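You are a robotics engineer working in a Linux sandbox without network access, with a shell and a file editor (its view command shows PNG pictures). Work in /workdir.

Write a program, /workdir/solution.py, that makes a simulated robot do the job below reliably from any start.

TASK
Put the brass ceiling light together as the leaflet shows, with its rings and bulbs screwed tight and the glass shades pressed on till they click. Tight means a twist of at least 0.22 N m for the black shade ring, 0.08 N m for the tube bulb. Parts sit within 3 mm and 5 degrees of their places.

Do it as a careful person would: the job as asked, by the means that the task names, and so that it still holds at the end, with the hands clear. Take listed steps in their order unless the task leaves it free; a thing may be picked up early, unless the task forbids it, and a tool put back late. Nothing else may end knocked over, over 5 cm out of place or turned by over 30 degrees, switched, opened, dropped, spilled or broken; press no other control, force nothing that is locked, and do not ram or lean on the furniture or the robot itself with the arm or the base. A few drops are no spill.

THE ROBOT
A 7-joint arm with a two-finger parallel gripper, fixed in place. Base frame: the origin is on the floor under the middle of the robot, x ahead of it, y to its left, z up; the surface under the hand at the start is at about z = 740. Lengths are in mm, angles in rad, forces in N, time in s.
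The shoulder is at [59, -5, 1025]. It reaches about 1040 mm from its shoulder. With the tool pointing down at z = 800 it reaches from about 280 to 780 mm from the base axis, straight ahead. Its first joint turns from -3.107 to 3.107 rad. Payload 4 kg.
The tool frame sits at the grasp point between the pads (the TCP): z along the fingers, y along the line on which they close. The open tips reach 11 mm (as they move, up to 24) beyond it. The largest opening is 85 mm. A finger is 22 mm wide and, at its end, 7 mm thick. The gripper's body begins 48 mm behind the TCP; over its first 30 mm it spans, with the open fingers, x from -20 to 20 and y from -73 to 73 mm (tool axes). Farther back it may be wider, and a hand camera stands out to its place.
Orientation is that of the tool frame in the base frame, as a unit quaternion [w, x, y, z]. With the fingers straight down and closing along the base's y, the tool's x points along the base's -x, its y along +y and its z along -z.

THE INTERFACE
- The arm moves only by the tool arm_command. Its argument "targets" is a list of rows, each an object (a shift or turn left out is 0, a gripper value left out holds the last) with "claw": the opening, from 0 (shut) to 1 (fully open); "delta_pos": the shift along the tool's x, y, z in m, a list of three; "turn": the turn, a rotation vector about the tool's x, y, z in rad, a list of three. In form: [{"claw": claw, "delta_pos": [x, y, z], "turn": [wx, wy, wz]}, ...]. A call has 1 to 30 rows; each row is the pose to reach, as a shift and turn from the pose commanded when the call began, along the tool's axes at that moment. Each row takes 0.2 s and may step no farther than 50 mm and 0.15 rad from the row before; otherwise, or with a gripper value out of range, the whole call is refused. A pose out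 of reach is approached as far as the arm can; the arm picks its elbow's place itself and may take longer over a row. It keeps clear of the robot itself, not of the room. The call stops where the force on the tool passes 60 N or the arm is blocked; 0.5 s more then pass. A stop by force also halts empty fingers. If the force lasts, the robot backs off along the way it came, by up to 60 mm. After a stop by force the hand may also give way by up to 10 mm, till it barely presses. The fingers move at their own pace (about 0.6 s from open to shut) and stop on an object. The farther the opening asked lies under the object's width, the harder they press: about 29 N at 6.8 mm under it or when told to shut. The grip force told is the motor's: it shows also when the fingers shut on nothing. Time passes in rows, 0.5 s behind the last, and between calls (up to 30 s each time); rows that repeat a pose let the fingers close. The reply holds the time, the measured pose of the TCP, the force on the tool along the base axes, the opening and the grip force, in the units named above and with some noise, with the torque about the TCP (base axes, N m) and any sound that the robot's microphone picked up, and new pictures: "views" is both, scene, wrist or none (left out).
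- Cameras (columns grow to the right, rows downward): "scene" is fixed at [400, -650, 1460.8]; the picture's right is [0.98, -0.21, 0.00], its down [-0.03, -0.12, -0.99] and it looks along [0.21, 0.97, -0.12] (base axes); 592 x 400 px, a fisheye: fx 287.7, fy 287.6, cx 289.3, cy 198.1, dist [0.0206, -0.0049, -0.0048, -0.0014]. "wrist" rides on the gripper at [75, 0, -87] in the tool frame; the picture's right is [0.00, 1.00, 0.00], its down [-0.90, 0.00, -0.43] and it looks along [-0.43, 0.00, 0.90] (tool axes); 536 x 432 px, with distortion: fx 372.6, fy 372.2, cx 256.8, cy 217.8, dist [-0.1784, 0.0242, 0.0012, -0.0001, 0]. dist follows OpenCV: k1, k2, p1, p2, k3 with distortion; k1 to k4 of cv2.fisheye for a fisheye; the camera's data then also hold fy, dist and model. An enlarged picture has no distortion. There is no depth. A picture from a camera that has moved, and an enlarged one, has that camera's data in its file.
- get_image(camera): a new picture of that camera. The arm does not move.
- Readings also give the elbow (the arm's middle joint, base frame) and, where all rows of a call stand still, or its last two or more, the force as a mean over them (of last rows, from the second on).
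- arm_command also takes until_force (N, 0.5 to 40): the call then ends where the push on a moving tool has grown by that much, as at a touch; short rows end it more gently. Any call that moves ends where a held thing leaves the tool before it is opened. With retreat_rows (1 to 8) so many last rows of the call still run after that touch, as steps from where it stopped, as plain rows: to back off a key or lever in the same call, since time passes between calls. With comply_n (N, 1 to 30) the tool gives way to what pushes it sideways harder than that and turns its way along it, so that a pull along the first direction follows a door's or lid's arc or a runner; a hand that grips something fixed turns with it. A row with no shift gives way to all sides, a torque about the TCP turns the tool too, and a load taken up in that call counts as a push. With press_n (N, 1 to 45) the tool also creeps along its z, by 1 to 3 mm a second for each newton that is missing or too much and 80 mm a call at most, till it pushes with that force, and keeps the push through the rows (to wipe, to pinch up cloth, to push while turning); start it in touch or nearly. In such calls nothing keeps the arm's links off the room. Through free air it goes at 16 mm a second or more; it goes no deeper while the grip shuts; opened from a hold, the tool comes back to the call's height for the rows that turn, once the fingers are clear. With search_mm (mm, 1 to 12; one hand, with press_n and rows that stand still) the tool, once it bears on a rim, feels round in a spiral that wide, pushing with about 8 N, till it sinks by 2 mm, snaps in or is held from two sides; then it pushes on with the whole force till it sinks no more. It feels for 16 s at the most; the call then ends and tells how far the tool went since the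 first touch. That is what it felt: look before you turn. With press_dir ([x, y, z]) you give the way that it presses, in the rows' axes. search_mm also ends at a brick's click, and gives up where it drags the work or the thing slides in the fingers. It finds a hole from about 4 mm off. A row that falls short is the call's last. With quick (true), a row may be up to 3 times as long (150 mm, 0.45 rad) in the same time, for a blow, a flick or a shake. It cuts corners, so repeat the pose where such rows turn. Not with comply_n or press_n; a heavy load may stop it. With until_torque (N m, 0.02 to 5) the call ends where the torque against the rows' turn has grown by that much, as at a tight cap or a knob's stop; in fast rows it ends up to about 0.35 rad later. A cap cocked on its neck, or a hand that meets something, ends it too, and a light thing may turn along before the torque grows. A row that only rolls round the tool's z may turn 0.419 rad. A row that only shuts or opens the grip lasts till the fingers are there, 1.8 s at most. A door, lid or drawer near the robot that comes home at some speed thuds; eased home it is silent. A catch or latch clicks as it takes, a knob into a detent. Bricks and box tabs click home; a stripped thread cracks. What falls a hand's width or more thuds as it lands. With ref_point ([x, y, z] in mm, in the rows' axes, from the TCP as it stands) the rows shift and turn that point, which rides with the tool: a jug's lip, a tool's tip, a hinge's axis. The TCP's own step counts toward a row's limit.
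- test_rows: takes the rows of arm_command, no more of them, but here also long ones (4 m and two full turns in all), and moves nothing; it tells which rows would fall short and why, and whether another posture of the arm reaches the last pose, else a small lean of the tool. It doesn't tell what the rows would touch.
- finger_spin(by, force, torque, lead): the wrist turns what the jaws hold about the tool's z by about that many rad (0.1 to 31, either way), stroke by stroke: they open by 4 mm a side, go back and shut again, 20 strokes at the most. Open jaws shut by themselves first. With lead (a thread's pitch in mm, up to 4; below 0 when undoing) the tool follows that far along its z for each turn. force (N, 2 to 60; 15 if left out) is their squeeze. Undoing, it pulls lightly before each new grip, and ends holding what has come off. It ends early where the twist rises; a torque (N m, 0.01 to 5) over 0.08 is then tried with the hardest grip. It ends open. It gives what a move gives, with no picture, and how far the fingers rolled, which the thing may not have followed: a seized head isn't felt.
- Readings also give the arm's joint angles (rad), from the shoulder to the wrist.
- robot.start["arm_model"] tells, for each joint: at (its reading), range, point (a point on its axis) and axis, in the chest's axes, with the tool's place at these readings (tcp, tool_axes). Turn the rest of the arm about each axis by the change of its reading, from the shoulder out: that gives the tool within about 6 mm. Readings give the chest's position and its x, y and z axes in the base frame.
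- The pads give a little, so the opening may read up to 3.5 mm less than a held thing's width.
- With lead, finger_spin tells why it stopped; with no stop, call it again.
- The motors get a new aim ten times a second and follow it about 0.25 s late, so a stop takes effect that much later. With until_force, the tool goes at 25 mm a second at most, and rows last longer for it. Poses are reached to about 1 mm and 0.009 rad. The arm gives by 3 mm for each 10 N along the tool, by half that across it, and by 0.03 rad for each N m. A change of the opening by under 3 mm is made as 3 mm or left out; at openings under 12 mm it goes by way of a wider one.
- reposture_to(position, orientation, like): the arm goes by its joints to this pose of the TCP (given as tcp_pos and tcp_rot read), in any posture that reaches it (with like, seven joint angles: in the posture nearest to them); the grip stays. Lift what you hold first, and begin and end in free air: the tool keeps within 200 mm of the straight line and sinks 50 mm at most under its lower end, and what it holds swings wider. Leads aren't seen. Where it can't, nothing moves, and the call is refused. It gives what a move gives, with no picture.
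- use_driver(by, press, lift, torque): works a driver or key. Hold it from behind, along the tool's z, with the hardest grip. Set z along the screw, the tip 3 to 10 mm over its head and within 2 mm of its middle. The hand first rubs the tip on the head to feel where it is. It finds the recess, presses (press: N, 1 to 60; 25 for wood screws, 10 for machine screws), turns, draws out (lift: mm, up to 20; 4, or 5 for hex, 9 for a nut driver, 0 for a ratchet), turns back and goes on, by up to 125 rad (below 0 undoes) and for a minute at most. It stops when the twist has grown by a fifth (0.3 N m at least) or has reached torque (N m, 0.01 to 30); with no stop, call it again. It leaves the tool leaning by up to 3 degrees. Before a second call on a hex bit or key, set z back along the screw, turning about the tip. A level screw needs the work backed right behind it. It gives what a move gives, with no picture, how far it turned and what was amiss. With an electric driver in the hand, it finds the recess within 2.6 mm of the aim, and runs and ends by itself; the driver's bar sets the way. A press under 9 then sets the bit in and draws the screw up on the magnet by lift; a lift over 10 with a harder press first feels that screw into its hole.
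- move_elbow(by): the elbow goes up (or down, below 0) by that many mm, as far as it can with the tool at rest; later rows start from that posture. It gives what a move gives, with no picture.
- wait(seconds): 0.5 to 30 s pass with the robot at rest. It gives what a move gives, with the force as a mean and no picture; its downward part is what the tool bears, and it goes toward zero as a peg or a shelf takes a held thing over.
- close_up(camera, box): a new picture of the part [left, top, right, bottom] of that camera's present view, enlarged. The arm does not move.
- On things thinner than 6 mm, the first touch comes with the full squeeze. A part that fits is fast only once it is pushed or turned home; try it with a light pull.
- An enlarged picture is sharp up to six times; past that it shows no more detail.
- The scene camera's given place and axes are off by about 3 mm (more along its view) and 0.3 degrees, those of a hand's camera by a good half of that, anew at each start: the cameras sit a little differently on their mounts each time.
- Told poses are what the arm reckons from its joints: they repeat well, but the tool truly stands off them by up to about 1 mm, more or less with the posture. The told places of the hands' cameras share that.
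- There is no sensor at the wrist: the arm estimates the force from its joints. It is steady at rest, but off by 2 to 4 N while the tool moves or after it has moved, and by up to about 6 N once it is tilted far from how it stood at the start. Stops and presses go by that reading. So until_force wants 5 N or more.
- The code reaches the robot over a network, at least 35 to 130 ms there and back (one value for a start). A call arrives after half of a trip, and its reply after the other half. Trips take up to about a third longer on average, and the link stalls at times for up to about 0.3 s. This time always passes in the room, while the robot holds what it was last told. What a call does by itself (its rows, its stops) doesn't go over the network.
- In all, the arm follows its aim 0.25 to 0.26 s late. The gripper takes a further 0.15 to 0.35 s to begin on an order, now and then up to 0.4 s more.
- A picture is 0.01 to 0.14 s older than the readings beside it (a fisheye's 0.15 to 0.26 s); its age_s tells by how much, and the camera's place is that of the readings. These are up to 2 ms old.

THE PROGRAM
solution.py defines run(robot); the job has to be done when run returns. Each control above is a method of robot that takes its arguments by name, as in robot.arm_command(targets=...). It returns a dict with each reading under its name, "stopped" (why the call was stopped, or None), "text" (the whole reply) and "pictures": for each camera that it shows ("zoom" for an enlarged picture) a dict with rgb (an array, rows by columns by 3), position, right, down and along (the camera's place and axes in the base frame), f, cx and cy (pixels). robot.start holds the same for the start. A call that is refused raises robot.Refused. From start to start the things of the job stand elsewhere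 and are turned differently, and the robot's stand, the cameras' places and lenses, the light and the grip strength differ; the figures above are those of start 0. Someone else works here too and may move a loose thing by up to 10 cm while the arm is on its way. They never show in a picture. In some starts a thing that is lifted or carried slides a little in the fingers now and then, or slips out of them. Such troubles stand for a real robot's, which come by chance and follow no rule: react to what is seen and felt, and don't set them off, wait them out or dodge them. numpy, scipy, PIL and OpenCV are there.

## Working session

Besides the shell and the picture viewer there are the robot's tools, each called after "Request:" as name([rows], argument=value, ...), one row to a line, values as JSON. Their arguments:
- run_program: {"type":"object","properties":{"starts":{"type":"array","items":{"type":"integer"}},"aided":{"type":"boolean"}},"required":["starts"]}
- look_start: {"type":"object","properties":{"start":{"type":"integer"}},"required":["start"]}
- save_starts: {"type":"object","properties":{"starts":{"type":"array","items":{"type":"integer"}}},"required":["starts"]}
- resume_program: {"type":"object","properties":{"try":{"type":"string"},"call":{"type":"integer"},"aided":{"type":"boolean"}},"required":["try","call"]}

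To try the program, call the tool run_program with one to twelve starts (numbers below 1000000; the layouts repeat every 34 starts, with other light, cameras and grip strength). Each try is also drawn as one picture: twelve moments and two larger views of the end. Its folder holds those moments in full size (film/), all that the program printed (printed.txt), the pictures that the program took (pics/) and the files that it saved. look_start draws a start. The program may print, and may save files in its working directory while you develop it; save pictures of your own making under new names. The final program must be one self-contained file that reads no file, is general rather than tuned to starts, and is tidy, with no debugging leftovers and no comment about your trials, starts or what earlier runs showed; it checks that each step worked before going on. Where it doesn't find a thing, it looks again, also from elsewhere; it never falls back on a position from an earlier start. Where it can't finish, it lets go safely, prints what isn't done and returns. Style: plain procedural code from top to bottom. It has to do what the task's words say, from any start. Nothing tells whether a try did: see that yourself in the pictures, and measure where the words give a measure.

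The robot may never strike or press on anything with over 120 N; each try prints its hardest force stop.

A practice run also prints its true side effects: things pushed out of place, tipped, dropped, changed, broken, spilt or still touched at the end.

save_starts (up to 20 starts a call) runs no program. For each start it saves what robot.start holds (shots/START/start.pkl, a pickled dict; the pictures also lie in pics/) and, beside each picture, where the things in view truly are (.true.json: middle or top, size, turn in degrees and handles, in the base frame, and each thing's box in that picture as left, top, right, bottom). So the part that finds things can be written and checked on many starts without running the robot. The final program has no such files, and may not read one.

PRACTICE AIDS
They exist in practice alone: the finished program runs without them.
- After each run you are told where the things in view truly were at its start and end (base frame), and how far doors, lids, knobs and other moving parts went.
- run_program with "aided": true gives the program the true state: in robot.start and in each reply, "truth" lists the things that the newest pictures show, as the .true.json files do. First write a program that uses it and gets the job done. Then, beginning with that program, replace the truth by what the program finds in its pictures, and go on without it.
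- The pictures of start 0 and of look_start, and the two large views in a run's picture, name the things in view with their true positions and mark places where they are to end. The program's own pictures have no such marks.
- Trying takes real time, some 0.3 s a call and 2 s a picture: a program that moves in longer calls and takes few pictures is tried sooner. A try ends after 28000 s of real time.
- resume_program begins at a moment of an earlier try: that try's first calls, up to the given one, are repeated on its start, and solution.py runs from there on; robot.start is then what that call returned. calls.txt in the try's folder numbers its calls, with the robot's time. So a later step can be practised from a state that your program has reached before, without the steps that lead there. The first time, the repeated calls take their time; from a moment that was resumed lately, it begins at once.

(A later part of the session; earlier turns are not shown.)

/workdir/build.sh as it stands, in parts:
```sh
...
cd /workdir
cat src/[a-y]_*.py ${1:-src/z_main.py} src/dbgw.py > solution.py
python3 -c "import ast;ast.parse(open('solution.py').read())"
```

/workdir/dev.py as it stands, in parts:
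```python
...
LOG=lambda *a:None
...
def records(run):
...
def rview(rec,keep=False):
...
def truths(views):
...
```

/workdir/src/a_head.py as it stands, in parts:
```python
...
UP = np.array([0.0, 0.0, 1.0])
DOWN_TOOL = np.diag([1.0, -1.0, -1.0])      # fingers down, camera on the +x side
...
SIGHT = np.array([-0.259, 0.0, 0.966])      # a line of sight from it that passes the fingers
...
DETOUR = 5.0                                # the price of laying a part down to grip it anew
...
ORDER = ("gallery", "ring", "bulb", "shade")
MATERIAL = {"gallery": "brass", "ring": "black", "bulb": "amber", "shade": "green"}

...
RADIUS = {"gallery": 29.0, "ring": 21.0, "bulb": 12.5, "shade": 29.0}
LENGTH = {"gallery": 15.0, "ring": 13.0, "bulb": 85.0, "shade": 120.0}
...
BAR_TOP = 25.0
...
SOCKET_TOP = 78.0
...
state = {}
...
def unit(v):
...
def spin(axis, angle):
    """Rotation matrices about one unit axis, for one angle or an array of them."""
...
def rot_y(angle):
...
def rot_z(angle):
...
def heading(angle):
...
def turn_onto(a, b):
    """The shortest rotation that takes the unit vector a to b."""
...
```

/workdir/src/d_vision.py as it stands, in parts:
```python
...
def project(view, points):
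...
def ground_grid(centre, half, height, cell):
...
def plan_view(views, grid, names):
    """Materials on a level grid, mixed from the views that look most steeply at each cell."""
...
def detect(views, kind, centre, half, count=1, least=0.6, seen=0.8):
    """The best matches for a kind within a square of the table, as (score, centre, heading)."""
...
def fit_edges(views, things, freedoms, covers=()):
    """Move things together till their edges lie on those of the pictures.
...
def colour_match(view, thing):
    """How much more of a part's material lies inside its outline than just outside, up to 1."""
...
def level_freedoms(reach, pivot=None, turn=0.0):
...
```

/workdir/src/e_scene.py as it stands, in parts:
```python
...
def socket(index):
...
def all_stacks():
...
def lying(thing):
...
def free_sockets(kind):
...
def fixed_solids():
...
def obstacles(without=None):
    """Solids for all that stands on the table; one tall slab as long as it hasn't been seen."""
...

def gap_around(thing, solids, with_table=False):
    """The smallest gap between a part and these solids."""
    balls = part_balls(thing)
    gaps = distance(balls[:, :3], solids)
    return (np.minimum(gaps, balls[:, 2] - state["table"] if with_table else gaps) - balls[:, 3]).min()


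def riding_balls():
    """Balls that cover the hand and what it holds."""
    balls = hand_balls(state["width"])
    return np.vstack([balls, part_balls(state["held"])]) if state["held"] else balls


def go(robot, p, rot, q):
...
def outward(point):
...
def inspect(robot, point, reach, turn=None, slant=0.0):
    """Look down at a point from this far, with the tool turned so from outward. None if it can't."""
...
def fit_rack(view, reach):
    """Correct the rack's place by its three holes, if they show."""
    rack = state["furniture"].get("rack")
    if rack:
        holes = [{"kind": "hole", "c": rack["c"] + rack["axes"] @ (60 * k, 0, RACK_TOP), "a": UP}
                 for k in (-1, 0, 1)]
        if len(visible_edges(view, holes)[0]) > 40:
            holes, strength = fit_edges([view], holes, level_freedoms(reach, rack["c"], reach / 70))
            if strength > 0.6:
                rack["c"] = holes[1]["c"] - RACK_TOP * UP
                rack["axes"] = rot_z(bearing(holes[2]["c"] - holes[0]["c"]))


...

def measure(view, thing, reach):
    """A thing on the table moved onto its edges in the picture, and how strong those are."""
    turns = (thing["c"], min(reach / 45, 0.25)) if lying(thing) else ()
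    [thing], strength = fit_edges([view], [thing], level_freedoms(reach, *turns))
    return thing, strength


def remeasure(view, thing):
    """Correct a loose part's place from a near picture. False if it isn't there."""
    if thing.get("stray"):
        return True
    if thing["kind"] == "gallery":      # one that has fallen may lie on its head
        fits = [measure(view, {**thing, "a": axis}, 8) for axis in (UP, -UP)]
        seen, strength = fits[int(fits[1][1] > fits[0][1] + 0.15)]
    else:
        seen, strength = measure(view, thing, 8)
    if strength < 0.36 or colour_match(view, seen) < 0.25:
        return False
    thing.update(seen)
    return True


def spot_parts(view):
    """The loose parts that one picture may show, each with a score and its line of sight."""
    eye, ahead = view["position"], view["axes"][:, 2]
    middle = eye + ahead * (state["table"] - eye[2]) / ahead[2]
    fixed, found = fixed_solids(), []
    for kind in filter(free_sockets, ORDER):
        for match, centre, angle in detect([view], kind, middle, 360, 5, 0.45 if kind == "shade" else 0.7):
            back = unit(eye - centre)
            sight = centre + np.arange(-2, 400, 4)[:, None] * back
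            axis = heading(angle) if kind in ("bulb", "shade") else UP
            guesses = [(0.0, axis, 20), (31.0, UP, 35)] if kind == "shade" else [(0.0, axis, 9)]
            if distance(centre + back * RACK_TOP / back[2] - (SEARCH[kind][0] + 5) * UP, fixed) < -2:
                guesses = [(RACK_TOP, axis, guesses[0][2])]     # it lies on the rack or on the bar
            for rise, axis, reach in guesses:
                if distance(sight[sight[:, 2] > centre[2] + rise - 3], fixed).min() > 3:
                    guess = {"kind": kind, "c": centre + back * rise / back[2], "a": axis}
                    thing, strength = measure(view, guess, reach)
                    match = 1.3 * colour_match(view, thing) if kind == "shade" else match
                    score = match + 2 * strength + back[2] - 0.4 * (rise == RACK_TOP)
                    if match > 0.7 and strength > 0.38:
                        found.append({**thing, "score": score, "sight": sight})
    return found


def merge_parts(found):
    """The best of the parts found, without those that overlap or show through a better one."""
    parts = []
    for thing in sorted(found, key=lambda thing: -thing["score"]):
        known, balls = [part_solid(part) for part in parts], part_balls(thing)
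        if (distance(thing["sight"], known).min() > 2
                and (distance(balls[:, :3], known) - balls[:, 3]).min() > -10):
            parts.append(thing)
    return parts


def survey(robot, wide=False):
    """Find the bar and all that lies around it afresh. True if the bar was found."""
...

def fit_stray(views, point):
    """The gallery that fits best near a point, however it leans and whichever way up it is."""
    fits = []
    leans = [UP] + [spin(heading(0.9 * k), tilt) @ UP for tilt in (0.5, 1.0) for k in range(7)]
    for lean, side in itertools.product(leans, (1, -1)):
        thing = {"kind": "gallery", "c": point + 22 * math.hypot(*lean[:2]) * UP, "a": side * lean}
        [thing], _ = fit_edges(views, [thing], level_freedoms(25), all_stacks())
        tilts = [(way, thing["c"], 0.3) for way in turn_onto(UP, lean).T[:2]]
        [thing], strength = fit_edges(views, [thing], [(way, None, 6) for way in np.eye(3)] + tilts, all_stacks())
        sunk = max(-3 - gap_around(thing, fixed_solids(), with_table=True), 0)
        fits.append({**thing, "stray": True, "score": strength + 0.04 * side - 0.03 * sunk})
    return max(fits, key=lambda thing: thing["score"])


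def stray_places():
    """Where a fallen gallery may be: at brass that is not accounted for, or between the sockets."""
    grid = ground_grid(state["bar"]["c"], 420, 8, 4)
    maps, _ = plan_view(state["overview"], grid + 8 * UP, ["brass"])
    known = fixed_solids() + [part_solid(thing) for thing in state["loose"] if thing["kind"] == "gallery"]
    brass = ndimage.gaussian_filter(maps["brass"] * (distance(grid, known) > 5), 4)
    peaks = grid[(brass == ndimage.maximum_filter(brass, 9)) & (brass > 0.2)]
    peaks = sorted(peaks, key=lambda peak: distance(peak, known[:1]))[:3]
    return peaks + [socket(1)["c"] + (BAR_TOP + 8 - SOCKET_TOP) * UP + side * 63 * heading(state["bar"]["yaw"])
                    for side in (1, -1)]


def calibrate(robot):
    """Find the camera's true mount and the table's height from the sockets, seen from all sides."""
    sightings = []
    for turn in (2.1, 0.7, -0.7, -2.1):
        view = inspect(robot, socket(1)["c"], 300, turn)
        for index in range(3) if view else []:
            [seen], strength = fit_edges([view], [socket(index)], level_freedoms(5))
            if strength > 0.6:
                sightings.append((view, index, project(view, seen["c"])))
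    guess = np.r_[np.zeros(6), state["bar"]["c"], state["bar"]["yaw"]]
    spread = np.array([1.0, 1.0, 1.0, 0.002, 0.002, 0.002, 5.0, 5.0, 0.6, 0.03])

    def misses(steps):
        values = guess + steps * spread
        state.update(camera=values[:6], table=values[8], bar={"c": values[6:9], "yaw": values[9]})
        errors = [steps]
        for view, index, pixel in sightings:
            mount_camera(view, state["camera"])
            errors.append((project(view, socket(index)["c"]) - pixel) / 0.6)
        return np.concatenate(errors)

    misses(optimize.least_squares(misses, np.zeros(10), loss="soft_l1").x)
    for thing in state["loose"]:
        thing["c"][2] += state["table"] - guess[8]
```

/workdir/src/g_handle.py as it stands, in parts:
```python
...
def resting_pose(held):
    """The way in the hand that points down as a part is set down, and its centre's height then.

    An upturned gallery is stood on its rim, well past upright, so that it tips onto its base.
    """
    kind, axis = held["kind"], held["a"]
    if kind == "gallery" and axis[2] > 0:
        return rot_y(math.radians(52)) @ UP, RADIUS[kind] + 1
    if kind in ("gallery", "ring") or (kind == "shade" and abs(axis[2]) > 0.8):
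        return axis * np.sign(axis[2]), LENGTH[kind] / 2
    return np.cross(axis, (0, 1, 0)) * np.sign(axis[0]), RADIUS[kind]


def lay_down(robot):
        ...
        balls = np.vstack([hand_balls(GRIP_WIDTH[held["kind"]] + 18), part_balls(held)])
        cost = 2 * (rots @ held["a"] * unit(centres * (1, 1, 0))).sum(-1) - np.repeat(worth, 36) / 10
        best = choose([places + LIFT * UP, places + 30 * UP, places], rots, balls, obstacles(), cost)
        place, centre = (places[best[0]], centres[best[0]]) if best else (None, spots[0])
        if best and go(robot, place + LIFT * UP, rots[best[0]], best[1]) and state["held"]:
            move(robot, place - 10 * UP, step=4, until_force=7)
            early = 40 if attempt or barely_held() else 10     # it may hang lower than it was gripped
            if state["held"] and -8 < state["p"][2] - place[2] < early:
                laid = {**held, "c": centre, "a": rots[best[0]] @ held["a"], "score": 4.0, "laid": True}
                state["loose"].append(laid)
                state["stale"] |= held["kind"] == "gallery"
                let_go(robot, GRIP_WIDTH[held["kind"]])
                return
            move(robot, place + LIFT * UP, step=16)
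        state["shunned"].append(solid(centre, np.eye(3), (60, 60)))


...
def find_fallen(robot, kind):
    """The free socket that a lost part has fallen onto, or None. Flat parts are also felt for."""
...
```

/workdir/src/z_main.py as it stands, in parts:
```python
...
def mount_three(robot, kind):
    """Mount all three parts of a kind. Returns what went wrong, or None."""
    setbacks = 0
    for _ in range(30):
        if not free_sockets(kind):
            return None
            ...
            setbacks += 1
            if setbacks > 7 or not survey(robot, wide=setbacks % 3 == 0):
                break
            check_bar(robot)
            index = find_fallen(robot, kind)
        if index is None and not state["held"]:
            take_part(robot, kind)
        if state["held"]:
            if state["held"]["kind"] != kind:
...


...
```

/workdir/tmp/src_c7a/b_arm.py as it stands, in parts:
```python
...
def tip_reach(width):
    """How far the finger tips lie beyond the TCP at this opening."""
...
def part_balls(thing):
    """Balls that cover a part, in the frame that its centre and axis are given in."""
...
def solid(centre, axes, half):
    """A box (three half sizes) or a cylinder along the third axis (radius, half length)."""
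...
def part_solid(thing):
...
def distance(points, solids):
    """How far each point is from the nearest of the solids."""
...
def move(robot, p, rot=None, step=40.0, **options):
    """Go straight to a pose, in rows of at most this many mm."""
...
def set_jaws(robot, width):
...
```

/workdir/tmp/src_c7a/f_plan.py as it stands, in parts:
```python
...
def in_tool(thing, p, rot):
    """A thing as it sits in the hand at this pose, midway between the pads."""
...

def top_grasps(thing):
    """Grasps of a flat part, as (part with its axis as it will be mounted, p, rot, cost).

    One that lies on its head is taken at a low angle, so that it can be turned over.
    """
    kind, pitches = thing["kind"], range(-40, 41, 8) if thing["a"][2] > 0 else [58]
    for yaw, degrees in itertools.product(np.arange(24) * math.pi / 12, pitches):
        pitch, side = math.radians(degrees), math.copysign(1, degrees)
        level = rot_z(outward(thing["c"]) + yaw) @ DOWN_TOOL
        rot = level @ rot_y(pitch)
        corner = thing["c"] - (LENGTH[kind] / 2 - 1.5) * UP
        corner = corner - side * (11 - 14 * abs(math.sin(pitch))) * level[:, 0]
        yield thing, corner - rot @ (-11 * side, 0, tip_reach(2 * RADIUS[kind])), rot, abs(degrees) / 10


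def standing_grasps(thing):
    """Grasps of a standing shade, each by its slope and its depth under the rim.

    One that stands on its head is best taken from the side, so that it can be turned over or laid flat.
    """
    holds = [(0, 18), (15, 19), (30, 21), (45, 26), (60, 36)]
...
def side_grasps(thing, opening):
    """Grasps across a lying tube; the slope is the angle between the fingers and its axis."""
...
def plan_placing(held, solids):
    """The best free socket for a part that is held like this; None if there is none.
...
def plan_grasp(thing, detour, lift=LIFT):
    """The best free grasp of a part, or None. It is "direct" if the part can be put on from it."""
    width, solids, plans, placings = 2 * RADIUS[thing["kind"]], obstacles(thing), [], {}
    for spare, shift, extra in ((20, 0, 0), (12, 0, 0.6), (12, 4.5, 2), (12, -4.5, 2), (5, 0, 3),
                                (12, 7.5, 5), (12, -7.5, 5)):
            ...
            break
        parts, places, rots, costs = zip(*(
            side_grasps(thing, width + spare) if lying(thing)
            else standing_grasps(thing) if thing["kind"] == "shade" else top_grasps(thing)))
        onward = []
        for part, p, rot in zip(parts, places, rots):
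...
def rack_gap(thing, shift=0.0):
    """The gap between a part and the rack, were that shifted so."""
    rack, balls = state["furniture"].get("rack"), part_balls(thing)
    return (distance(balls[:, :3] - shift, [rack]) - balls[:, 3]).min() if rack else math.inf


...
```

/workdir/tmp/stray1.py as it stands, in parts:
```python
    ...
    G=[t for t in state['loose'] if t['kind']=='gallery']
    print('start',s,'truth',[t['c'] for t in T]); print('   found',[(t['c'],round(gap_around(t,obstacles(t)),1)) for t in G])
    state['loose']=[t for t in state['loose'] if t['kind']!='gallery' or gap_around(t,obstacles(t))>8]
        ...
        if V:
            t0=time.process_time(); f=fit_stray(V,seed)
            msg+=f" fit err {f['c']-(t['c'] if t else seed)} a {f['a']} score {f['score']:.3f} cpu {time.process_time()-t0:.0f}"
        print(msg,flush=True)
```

```bash
cd /workdir; python3 - <<'E'
p='src/e_scene.py'; s=open(p).read()
old=s[s.index('def fit_stray('):s.index('def calibrate')]
new='''def fit_stray(views, point):
    """The gallery that fits best near a point, however it leans and whichever way up it is."""
    tilts = (0.35,) if point[2] > state["table"] + BAR_TOP else (0.5, 1.0)
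    leans = [UP] + [spin(heading(0.9 * k), tilt) @ UP for tilt in tilts for k in range(7)]
    solids, fits = fixed_solids() + [solid([0, 0, state["table"] - 50], np.eye(3), (2000, 50))], []
    for lean, side in itertools.product(leans, (1, -1)):
        thing = {"kind": "gallery", "c": point + 22 * math.hypot(*lean[:2]) * UP, "a": side * lean}
        [thing], _ = fit_edges(views, [thing], level_freedoms(25), all_stacks())
        freedoms = [(way, None, 6) for way in np.eye(3)]
        freedoms += [(way, thing["c"], 0.25) for way in turn_onto(UP, lean).T[:2]]
        [thing], strength = fit_edges(views, [thing], freedoms, all_stacks())
        fits.append((thing, strength + 0.04 * side + 0.03 * min(gap_around(thing, solids) + 3, 0)))
    return max(fits, key=lambda fit: fit[1])


def stray_places(galleries):
    """Where a further gallery may be: at brass that is not accounted for, or between the sockets."""
    grid = ground_grid(state["bar"]["c"], 420, 8, 4)
    maps, _ = plan_view(state["overview"], grid + 8 * UP, ["brass"])
    known = fixed_solids() + list(map(part_solid, galleries))
    brass = ndimage.gaussian_filter(maps["brass"] * (distance(grid, known) > 5), 4)
    peaks = grid[(brass == ndimage.maximum_filter(brass, 9)) & (brass > 0.2)]
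    between = [(socket(1)["c"] + 1.2 * socket(end)["c"]) / 2.2 + (BAR_TOP + 8 - SOCKET_TOP) * UP for end in (0, 2)]
    return sorted([*peaks, *between], key=lambda place: np.linalg.norm(place - state["bar"]["c"]))[:5]


def find_stray(robot):
    """Look from three sides for a fallen gallery that leans on something or lies on the bar."""
    clear = [thing for thing in state["loose"]
             if thing["kind"] == "gallery" and gap_around(thing, obstacles(thing)) > 8]
    for place in stray_places(clear) if len(clear) < len(free_sockets("gallery")) else []:
        views = list(filter(None, [inspect(robot, place, 260, turn, 0.3) for turn in (2.1, 0.0, -2.1)]))
        stray, strength = fit_stray(views, place) if len(views) > 1 else (None, 0.0)
        LOG('stray', place, len(views), stray, strength)
        if strength > 0.48:
            state["loose"] = [thing for thing in state["loose"] if gap_around(thing, [part_solid(stray)]) > -14]
            state["loose"].append({**stray, "stray": True, "score": 5.0})
            return


'''
s=s.replace(old,new)
old=s[s.index('def gap_around('):s.index('def riding_balls')]
s=s.replace(old,'''def gap_around(thing, solids):
    """The smallest gap between a part and these solids."""
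    balls = part_balls(thing)
    return (distance(balls[:, :3], solids) - balls[:, 3]).min()


''')
s=s.replace('''        known, balls = [part_solid(part) for part in parts], part_balls(thing)
        if (distance(thing["sight"], known).min() > 2
                and (distance(balls[:, :3], known) - balls[:, 3]).min() > -10):
''','''        known = list(map(part_solid, parts))
        if distance(thing["sight"], known).min() > 2 and gap_around(thing, known) > -10:
''')
open(p,'w').write(s)
s=open('tmp/stray1.py').read()
s=s.replace("stray_places()","stray_places([t for t in state['loose'] if t['kind']=='gallery'])").replace("f=fit_stray(V,seed)","f,sc=fit_stray(V,seed)").replace("{f['score']:.3f}","{sc:.3f}")
s=s.replace("print('start',s,'truth',[t['c'] for t in T]); print('   found',[(t['c'],round(gap_around(t,obstacles(t)),1)) for t in G])","print('start',s)")
open('tmp/stray1.py','w').write(s)
E
(OMP_NUM_THREADS=1 python3 tmp/stray1.py 0 1 2 3 4 5 > tmp/o1.txt 2>&1 & OMP_NUM_THREADS=1 python3 tmp/stray1.py 6 7 8 9 10 12 > tmp/o2.txt 2>&1; wait); cat tmp/o1.txt tmp/o2.txt | grep -E "fit|start|Err" | sed 's/array//g; s/np.float64//g; s/  */ /g; s/seed \[[^]]*\]//'
cat > tmp/side.py <<'E'
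exec(open('dev.py').read())
rows=[]
for s in (0,2,3,4,5,6,8,9,10,12):
    R=records(f'032_start{s}')
    k=[i for i,r in enumerate(R) if r['who'].startswith('_run_code')][0]
    T=[t for t in truths([{'truth':R[k]['truth']}]) if t['kind']=='gallery' and t['c'][2]<749]
    for t in T:
        out=[]
        for r in R[k-11:k]:
            v=rview(r); px=project(v,t['c'])
            if not(40<px[0]<496 and 40<px[1]<270) or unit(v['position']-t['c'])[2]<.8: continue
            d=detect([v],'gallery',t['c'],15,1,.7)
            if not d: continue
            f=[fit_edges([v],[{'kind':'gallery','c':d[0][1],'a':a}],level_freedoms(9)) for a in (UP,-UP)]
            out.append(f"{f[1][1]-f[0][1]:+.2f}({np.linalg.norm((f[0][0][0]['c']-t['c'])[:2]):.0f},{np.linalg.norm((f[1][0][0]['c']-t['c'])[:2]):.0f})")
        print(s,t['c'],*out)
E
python3 tmp/side.py
```

```text
start 0
  off None fit err [-1.87 21.4 7.42] a [-0.27 -0.2 0.94] score 0.320 cpu 3
  off [ 19.87 -30.4 -0.95] fit err [-46.81 27.02 8.49] a [-0.25 -0.24 0.94] score 0.368 cpu 3
  off [ 7.33 -2.76 8.05] fit err [-0.74 0.63 -0.26] a [ 0.34 -0.19 -0.92] score 0.688 cpu 6
  off [-18.67 9.24 24.05] fit err [-1.07 1.13 -3.44] a [-0.02 0.08 -1. ] score 0.510 cpu 6
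start 1
  off None fit err [11.07 13. 7.38] a [-0.08 -0.18 0.98] score 0.320 cpu 3
  off None fit err [-15.2 -13.32 7.36] a [0.01 0.26 0.96] score 0.331 cpu 3
start 2
  off [-10.75 -4.18 -0.97] fit err [ 1.07 -1.11 -0.08] a [ 0. -0.01 -1. ] score 0.550 cpu 3
  off None fit err [13.72 16.57 7.06] a [-0.2 -0.16 0.97] score 0.361 cpu 3
start 3
  off None fit err [13.95 14.24 7.54] a [ 0.02 -0.2 0.98] score 0.352 cpu 3
  off None fit err [-13.6 -13.73 7.5 ] a [0.13 0.15 0.98] score 0.372 cpu 3
  off [-6.9 0.27 12.24] fit err [-0.27 0.96 -1.08] a [-0.64 -0. -0.77] score 0.689 cpu 6
start 4
  off None fit err [ 0.18 20.82 7.5 ] a [ 0. -0.18 0.98] score 0.384 cpu 3
  off None fit err [19.18 1.2 7.43] a [-0.2 0.08 0.98] score 0.391 cpu 3
start 5
  off None fit err [ 16.06 -14.81 7.54] a [-0.11 0.31 0.95] score 0.378 cpu 3
  off None fit err [12.44 18.31 7.18] a [ 0. -0.34 0.94] score 0.336 cpu 3
  off [ 4.49 0.66 12.26] fit err [-0.86 -0.46 0.59] a [-0.52 0.02 0.86] score 0.689 cpu 6
  off [ 1.49 -0.34 11.26] fit err [-1.38 -0.6 0.14] a [-0.43 0.03 0.9 ] score 0.707 cpu 6
start 6
  off None fit err [ 16.08 -16.95 7.54] a [-0.25 -0.22 0.94] score 0.359 cpu 3
  off [18.96 8.63 -1.04] fit err [ 1.46 0.09 -0.48] a [ 0.02 0. -1. ] score 0.592 cpu 3
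  off [ 2.89 -0.65 7.96] fit err [1.52 0.12 0.18] a [ 0.35 -0.15 -0.92] score 0.706 cpu 6
start 7
  off None fit err [19.15 2. 7.54] a [-0.21 -0.1 0.97] score 0.340 cpu 3
  off None fit err [ 3.58 19.83 7.42] a [ 0.06 -0.34 0.94] score 0.339 cpu 3
start 8
  off [11.92 -0.41 -1.52] fit err [1.12 0.14 1.16] a [-0.04 -0.01 1. ] score 0.599 cpu 3
  off None fit err [14.07 17.26 5.99] a [-0.12 -0.21 0.97] score 0.354 cpu 3
  off [-1.94 -4.13 7.48] fit err [1.61 0.52 0.18] a [ 0.02 -0.39 -0.92] score 0.678 cpu 6
start 9
  off None fit err [ 14.49 -14.7 6.13] a [-0.1 0.17 0.98] score 0.320 cpu 3
  off None fit err [-12.54 19.1 7.43] a [ 0.21 -0.16 0.97] score 0.232 cpu 3
start 10
  off [-11.24 -1.22 -0.9 ] fit err [ 0.01 -0.15 -1.04] a [0.01 0.01 1. ] score 0.601 cpu 3
  off None fit err [19.59 13.7 7.67] a [-0.33 0.07 0.94] score 0.320 cpu 3
start 12
  off [-26.15 -12.79 -0.72] fit err [-3.87 -7.08 10.04] a [-0.18 -0.31 -0.93] score 0.421 cpu 3
  off None fit err [13.51 14.73 6.5 ] a [-0.2 -0.16 0.97] score 0.396 cpu 3
  off [-1.94 -4.51 12.28] fit err [ 0.53 -0.14 -1.93] a [ 0. -0.62 -0.79] score 0.688 cpu 6
0 [587.  89. 747.] +0.21(6,2) +0.22(2,2) +0.19(3,3) +0.23(3,1) +0.23(9,1)
2 [507. -31. 747.] +0.02(2,4) -0.02(2,2) -0.01(2,4) -0.00(3,4)
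2 [673. 257. 747.] +0.01(3,2) +0.01(2,2) -0.01(2,4) +0.03(3,1) +0.01(2,4)
3 [452.  18. 747.] -0.01(1,2) +0.02(2,2) -0.02(2,4)
3 [746.  35. 747.] +0.06(3,4) -0.01(2,1) +0.07(2,3) +0.01(2,2)
4 [320. 116. 747.] +0.01(1,2) -0.01(1,3)
4 [546. 357. 747.] +0.02(1,3) +0.06(1,1) +0.05(1,3)
4 [169. 365. 747.] +0.00(1,2) +0.03(2,3)
5 [725. -55. 747.] +0.19(2,4) +0.21(9,1) +0.23(2,1) +0.24(1,1)
6 [655. -44. 747.] +0.23(5,3) +0.20(6,2) +0.23(5,2)
8 [687.  -4. 747.] +0.22(3,2) +0.22(7,1) +0.22(4,2) +0.27(4,2)
9 [534. -49. 747.] +0.17(10,1) +0.19(0,2) +0.18(16,5) +0.19(11,3) +0.21(12,1) +0.21(3,3)
9 [ 725. -241.  747.] +0.17(5,5) +0.21(6,3) +0.20(7,1) +0.22(10,3) +0.23(3,3)
10 [ 627. -253.  747.] +0.05(1,1) -0.02(1,3) +0.01(0,3)
10 [412. 156. 747.] +0.00(1,4) +0.05(3,2)
12 [553.  23. 747.] +0.20(3,2) +0.23(2,0) +0.16(4,1) +0.22(8,1) +0.20(8,1) +0.22(11,1)
```

```bash
cd /workdir; python3 - <<'E'
p='src/e_scene.py'; s=open(p).read()
old=s[s.index('    tilts = (0.35,) if'):s.index('        freedoms = [(way, None, 6)')]
new='''    ways = heading(0.9 * np.arange(7))
    starts = [(point, UP)] + [(point + 24 * way, UP) for way in ways]
    if point[2] < state["table"] + BAR_TOP:
        starts += [(point + 22 * math.sin(tilt) * UP, spin(way, tilt) @ UP) for tilt in (0.5, 1.0) for way in ways]
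    solids, fits = fixed_solids() + [solid([0, 0, state["table"] - 50], np.eye(3), (2000, 50))], []
    for (centre, lean), side in itertools.product(starts, (1, -1)):
        thing = {"kind": "gallery", "c": centre, "a": side * lean}
        [thing], _ = fit_edges(views, [thing], level_freedoms(13), all_stacks())
'''
s=s.replace(old,new)
old=s[s.index('def measure(view'):s.index('def spot_parts')]
new='''def measure(view, thing, reach):
    """A thing on the table moved onto its edges in the picture, and how strong those are."""
    turns = (thing["c"], min(reach / 45, 0.25)) if lying(thing) else ()
    axes = (UP, -UP) if thing["kind"] == "gallery" else (thing["a"],)     # a fallen one may lie on its head
    fits = [fit_edges([view], [{**thing, "a": axis}], level_freedoms(reach, *turns)) for axis in axes]
    [thing], strength = fits[-1] if fits[-1][1] > fits[0][1] + 0.12 else fits[0]
    return thing, strength


def remeasure(view, thing):
    """Correct a loose part's place from a near picture. False if it isn't there."""
    if thing.get("stray"):
        return True
    seen, strength = measure(view, thing, 8)
    if strength < 0.36 or colour_match(view, seen) < 0.25:
        return False
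    thing.update(seen)
    return True


'''
s=s.replace(old,new)
open(p,'w').write(s)

p='src/f_plan.py'; s=open(p).read()
old=s[s.index('def top_grasps('):s.index('def standing_grasps')]
new='''def top_grasps(thing):
    """Grasps of a flat part, as (part with its axis as it will be mounted, p, rot, cost).

    One that lies on its head is best taken at a low angle, so that it can be turned over.
    """
    kind, upturned = thing["kind"], thing["a"][2] < 0
    face = -thing["a"] if upturned else thing["a"]
    costs = {degrees: abs(degrees) / 10 + 14 * upturned for degrees in range(-40, 41, 8)}
    costs.update({58: 5.8} if upturned else {})
    lean, base = turn_onto(UP, face), thing["c"] - (LENGTH[kind] / 2 - 1.5) * face
    for yaw, degrees in itertools.product(np.arange(24) * math.pi / 12, costs):
        pitch, side = math.radians(degrees), math.copysign(1, degrees)
        square = lean @ rot_z(outward(thing["c"]) + yaw) @ DOWN_TOOL
        rot = square @ rot_y(pitch)
        corner = base - side * (11 - 14 * abs(math.sin(pitch))) * square[:, 0]
        if corner[2] - abs(rot[2, 1]) * (RADIUS[kind] + 15) > state["table"] - 2:
            yield thing, corner - rot @ (-11 * side, 0, tip_reach(2 * RADIUS[kind])), rot, costs[degrees]


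'''
s=s.replace(old,new)
s=s.replace('''        parts, places, rots, costs = zip(*(
            side_grasps(thing, width + spare) if lying(thing)
            else standing_grasps(thing) if thing["kind"] == "shade" else top_grasps(thing)))
''','''        parts, places, rots, costs = zip(*(
            top_grasps(thing) if thing["kind"] in FLAT
            else side_grasps(thing, width + spare) if lying(thing) else standing_grasps(thing)))
''')
s=s.replace('''    """The best free grasp of a part, or None. It is "direct" if the part can be put on from it."""
''','''    """The best free grasp of a part, or None. It is "direct" if the part can be put on from it."""
    detour = 0.0 if thing.get("stray") else detour
''')
s=s.replace('''    rack, balls = state["furniture"].get("rack"), part_balls(thing)
    return (distance(balls[:, :3] - shift, [rack]) - balls[:, 3]).min() if rack else math.inf
''','''    rack = state["furniture"].get("rack")
    return gap_around({**thing, "c": thing["c"] - shift}, [rack]) if rack else math.inf
''')
open(p,'w').write(s)

p='src/a_head.py'; s=open(p).read()
s=s.replace('''MATERIAL = {''','''FLAT = ("gallery", "ring")
MATERIAL = {''')
open(p,'w').write(s)

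p='src/g_handle.py'; s=open(p).read()
s=s.replace('''    An upturned gallery is stood on its rim, well past upright, so that it tips onto its base.
    """
    kind, axis = held["kind"], held["a"]
    if kind == "gallery" and axis[2] > 0:
        return rot_y(math.radians(52)) @ UP, RADIUS[kind] + 1
    if kind in ("gallery", "ring") or''','''    An upturned gallery, held at a low angle, is stood on its rim so that it tips onto its base.
    """
    kind, axis = held["kind"], held["a"]
    if kind == "gallery" and 0 < axis[2] < 0.65:
        return rot_y(math.radians(52)) @ UP, RADIUS[kind] + 1
    if kind in FLAT or''')
s=s.replace('''laid = {**held, "c": centre, "a": rots[best[0]] @ held["a"], "score": 4.0, "laid": True}''','''laid = {"kind": held["kind"], "c": centre, "a": rots[best[0]] @ held["a"], "score": 4.0, "laid": True}''')
open(p,'w').write(s)
E
grep -n "known way up\|\"laid\"\|\"sight\"" src/*.py
(OMP_NUM_THREADS=1 python3 tmp/stray1.py 0 1 2 3 4 5 > tmp/o1.txt 2>&1 & OMP_NUM_THREADS=1 python3 tmp/stray1.py 6 7 8 9 10 12 > tmp/o2.txt 2>&1; wait); cat tmp/o1.txt tmp/o2.txt | grep -E "fit|start|Err" | sed 's/array//g; s/np.float64//g; s/  */ /g; s/seed \[[^]]*\]//' | awk '/off None/{split($0,a,"score "); if(a[2]+0>m)m=a[2]+0; next}{print}END{print "max false",m}'
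```

```text
src/e_scene.py:201:                        found.append({**thing, "score": score, "sight": sight})
src/e_scene.py:210:        if distance(thing["sight"], known).min() > 2 and gap_around(thing, known) > -10:
src/f_plan.py:47:    ends = (1, -1) if kind == "shade" and not thing.get("known way up") else (1,)
src/g_handle.py:110:                laid = {"kind": held["kind"], "c": centre, "a": rots[best[0]] @ held["a"], "score": 4.0, "laid": True}
src/g_handle.py:137:    detour = DETOUR * (2 if any(thing.get("laid") for thing in parts) else 1)
src/g_handle.py:288:    thing = {**on_socket(index, "shade", SEAT["shade"]), "a": -UP, "known way up": True}
start 0
  off [ 19.87 -30.4 -0.95] fit err [-1.36 0.66 -0.22] a [ 0.02 0.01 -1. ] score 0.584 cpu 3
  off [ 7.33 -2.76 8.05] fit err [-0.82 0.81 -0.58] a [ 0.32 -0.19 -0.93] score 0.687 cpu 8
  off [-18.67 9.24 24.05] fit err [ 0.32 0.29 -3.83] a [ 0.29 -0.14 -0.95] score 0.347 cpu 7
start 1
start 2
  off [-10.75 -4.18 -0.97] fit err [ 1.02 -1.12 0.38] a [ 0. -0. -1.] score 0.550 cpu 3
start 3
  off [-6.9 0.27 12.24] fit err [-0.39 0.89 -1.06] a [-0.64 -0. -0.76] score 0.689 cpu 8
start 4
start 5
  off [ 4.49 0.66 12.26] fit err [-0.93 -0.42 0.59] a [-0.51 0.01 0.86] score 0.690 cpu 8
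  off [ 1.49 -0.34 11.26] fit err [-1.41 -0.58 0.29] a [-0.43 0.02 0.9 ] score 0.707 cpu 7
start 6
  off [18.96 8.63 -1.04] fit err [ 1.51 0.05 -0.66] a [ 0.03 0. -1. ] score 0.592 cpu 3
  off [ 2.89 -0.65 7.96] fit err [1.55 0.22 0.18] a [ 0.35 -0.13 -0.93] score 0.706 cpu 8
start 7
start 8
  off [11.92 -0.41 -1.52] fit err [1.34 0.04 0.96] a [-0.06 0.02 1. ] score 0.601 cpu 3
  off [-1.94 -4.13 7.48] fit err [1.26 0.7 0.46] a [-0. -0.38 -0.93] score 0.676 cpu 8
start 9
start 10
  off [-11.24 -1.22 -0.9 ] fit err [-0.21 -0.29 -0.98] a [0.04 0.02 1. ] score 0.602 cpu 3
start 12
  off [-26.15 -12.79 -0.72] fit err [ 0.66 -0.71 -0.45] a [0.01 0.01 1. ] score 0.657 cpu 3
  off [-1.94 -4.51 12.28] fit err [ 0.4 -0.1 -1.89] a [ 0. -0.62 -0.79] score 0.688 cpu 8
max false 0.373
```

```bash
cd /workdir; python3 - <<'E'
p='src/g_handle.py'; s=open(p).read()
s=s.replace('''laid = {"kind": held["kind"], "c": centre,''','''laid = {**held, "c": centre,''')
open(p,'w').write(s)
p='src/f_plan.py'; s=open(p).read()
s=s.replace('''        if corner[2] - abs(rot[2, 1]) * (RADIUS[kind] + 15) > state["table"] - 2:
            yield thing, corner - rot @ (-11 * side, 0, tip_reach(2 * RADIUS[kind])), rot, costs[degrees]
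''','''        rise = max(state["table"] - corner[2] + abs(rot[2, 1]) * (RADIUS[kind] + 15), 0)
        p = corner + rise * UP - rot @ (-11 * side, 0, tip_reach(2 * RADIUS[kind]))
        yield thing, p, rot, costs[degrees] + rise ** 2
''')
open(p,'w').write(s)
p='src/z_main.py'; s=open(p).read()
s=s.replace('''            index = find_fallen(robot, kind)
''','''            index = find_fallen(robot, kind)
            if index is None and kind == "gallery":
                find_stray(robot)
''').replace("setbacks > 7","setbacks > 10")
open(p,'w').write(s)
s+='''

_put_on = put_on
_drops = set()
def put_on(robot):
    left = len(free_sockets("gallery"))
    if left in _drops or left == 3 and False:
        return _put_on(robot)
    _drops.add(left)
    rng = np.random.default_rng(int(abs(robot.start["pictures"]["wrist"]["rgb"].astype(int).sum())) + left)
    plan = plan_placing(state["held"], obstacles())
    off = rng.uniform(8, 60) * heading(rng.uniform(0, 6.28)) + rng.uniform(0, 40) * UP
    if go(robot, plan["p"] + off, plan["rot"], plan["q"]):
        set_jaws(robot, 80)
    state.update({"held": None, "stale": True, "lost at": state["p"]})
    LOG('DROP', plan["index"], off)
    return None


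def assemble(robot):
    move(robot, state["p"] + max(state["table"] + 360 - state["p"][2], 0) * UP)
    survey(robot)
    calibrate(robot)
    trouble = mount_three(robot, "gallery")
    inspect(robot, socket(1)["c"], 300, None, 0.6)
    return trouble
'''
open('tmp/main_drop2.py','w').write(s.replace("setbacks > 10","setbacks > 14").replace("range(30)","range(40)"))
E
./build.sh tmp/main_drop2.py; cp -r src tmp/src_c7b
cat > tmp/stray2.py <<'E'
exec(open('dev.py').read())
for s in (0,2,3,5,6,8,9,10,12):
    R=records(f'032_start{s}')
    k=[i for i,r in enumerate(R) if r['who'].startswith('_run_code')][0]
    T=[t for t in truths([{'truth':R[k]['truth']}]) if t['kind']=='gallery' and t['c'][2]>749]
    over=[rview(r) for r in R[k-11:k-1]]
    near=[rview(r) for r in R[k+1:]]
    for t in T:
        rview(R[k]); state['overview']=over
        V=[v for v in near if np.linalg.norm(project(v,t['c'])-project(v,v['position']+v['rot']@SIGHT*260))<15]
        f,sc=fit_stray(V,np.r_[t['c'][:2],748 if t['c'][2]<765 else 773])
        state['loose']=[x for x in state['loose'] if gap_around(x,[part_solid(f)])>-14]; f['stray']=True; state['loose'].append(f)
        p=plan_grasp(f,DETOUR)
        print(s,f['c'],f['a'],p and (round(p['price'],1),p['opening'],p['rot'][:,2],in_tool(p['part'],p['p'],p['rot'])['a']),flush=True)
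E
OMP_NUM_THREADS=1 python3 tmp/stray2.py | sed 's/array//g; s/np.float64//g; s/  */ /g'
```

```text
0 [531.5 -90.23 755.25] [ 0.35 -0.17 -0.92] ((16.1), 78.0, ([ 0.35, -0.17, -0.92]), ([-0., -0., 1.]))
0 [ 588.8 -178.36 771.24] [ 0.02 0.01 -1. ] ((15.8), 78.0, ([ 0.02, 0.01, -1. ]), ([0., 0., 1.]))
2 [576.13 0.85 771.95] [ 0. -0.01 -1. ] ((15.9), 78.0, ([ 0. , -0.01, -1. ]), ([-0., -0., 1.]))
3 [692.64 27.98 759.13] [-0.64 -0.01 -0.76] ((7.4), 78.0, ([ 0.31, 0.03, -0.95]), ([-0.85, -0. , 0.53]))
5 [574.05 102.65 761.91] [-0.51 0. 0.86] ((1.8), 78.0, ([ 0.51, -0. , -0.86]), ([ 0., -0., -1.]))
5 [ 566.57 -174.47 760.47] [-0.43 0. 0.9 ] ((1.7), 78.0, ([ 0.43, -0. , -0.9 ]), ([ 0., 0., -1.]))
6 [607.43 42.02 771.6 ] [ 0.02 0. -1. ] ((16.1), 78.0, ([ 0.02, 0. , -1. ]), ([ 0., -0., 1.]))
6 [523.69 146.18 756.14] [ 0.35 -0.13 -0.93] ((15.8), 78.0, ([ 0.35, -0.13, -0.93]), ([-0., -0., 1.]))
8 [570.35 159.75 756.09] [ 0. -0.38 -0.93] ((16.7), 78.0, ([ 0. , -0.38, -0.93]), ([ 0., -0., 1.]))
8 [599.96 -91.9 773.24] [-0.02 -0. 1. ] ((1.9), 78.0, ([ 0.02, 0. , -1. ]), ([ 0., -0., -1.]))
9 [508.5 -1.7 755.47] [-0.17 0.22 0.96] ((1.6), 78.0, ([ 0.17, -0.22, -0.96]), ([ 0., 0., -1.]))
10 [ 530.79 -118.17 770.78] [0.05 0. 1. ] ((2.5), 78.0, ([-0.05, -0. , -1. ]), ([-0., -0., -1.]))
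12 [609.64 -5.75 771.44] [0.02 0.01 1. ] ((2.1), 78.0, ([-0.02, -0.01, -1. ]), ([ 0., -0., -1.]))
12 [673.46 253.89 758.02] [ 0. -0.62 -0.79] ((7.7), 78.0, ([ 0.11, 0.33, -0.94]), ([-0.85, 0. , 0.53]))
```

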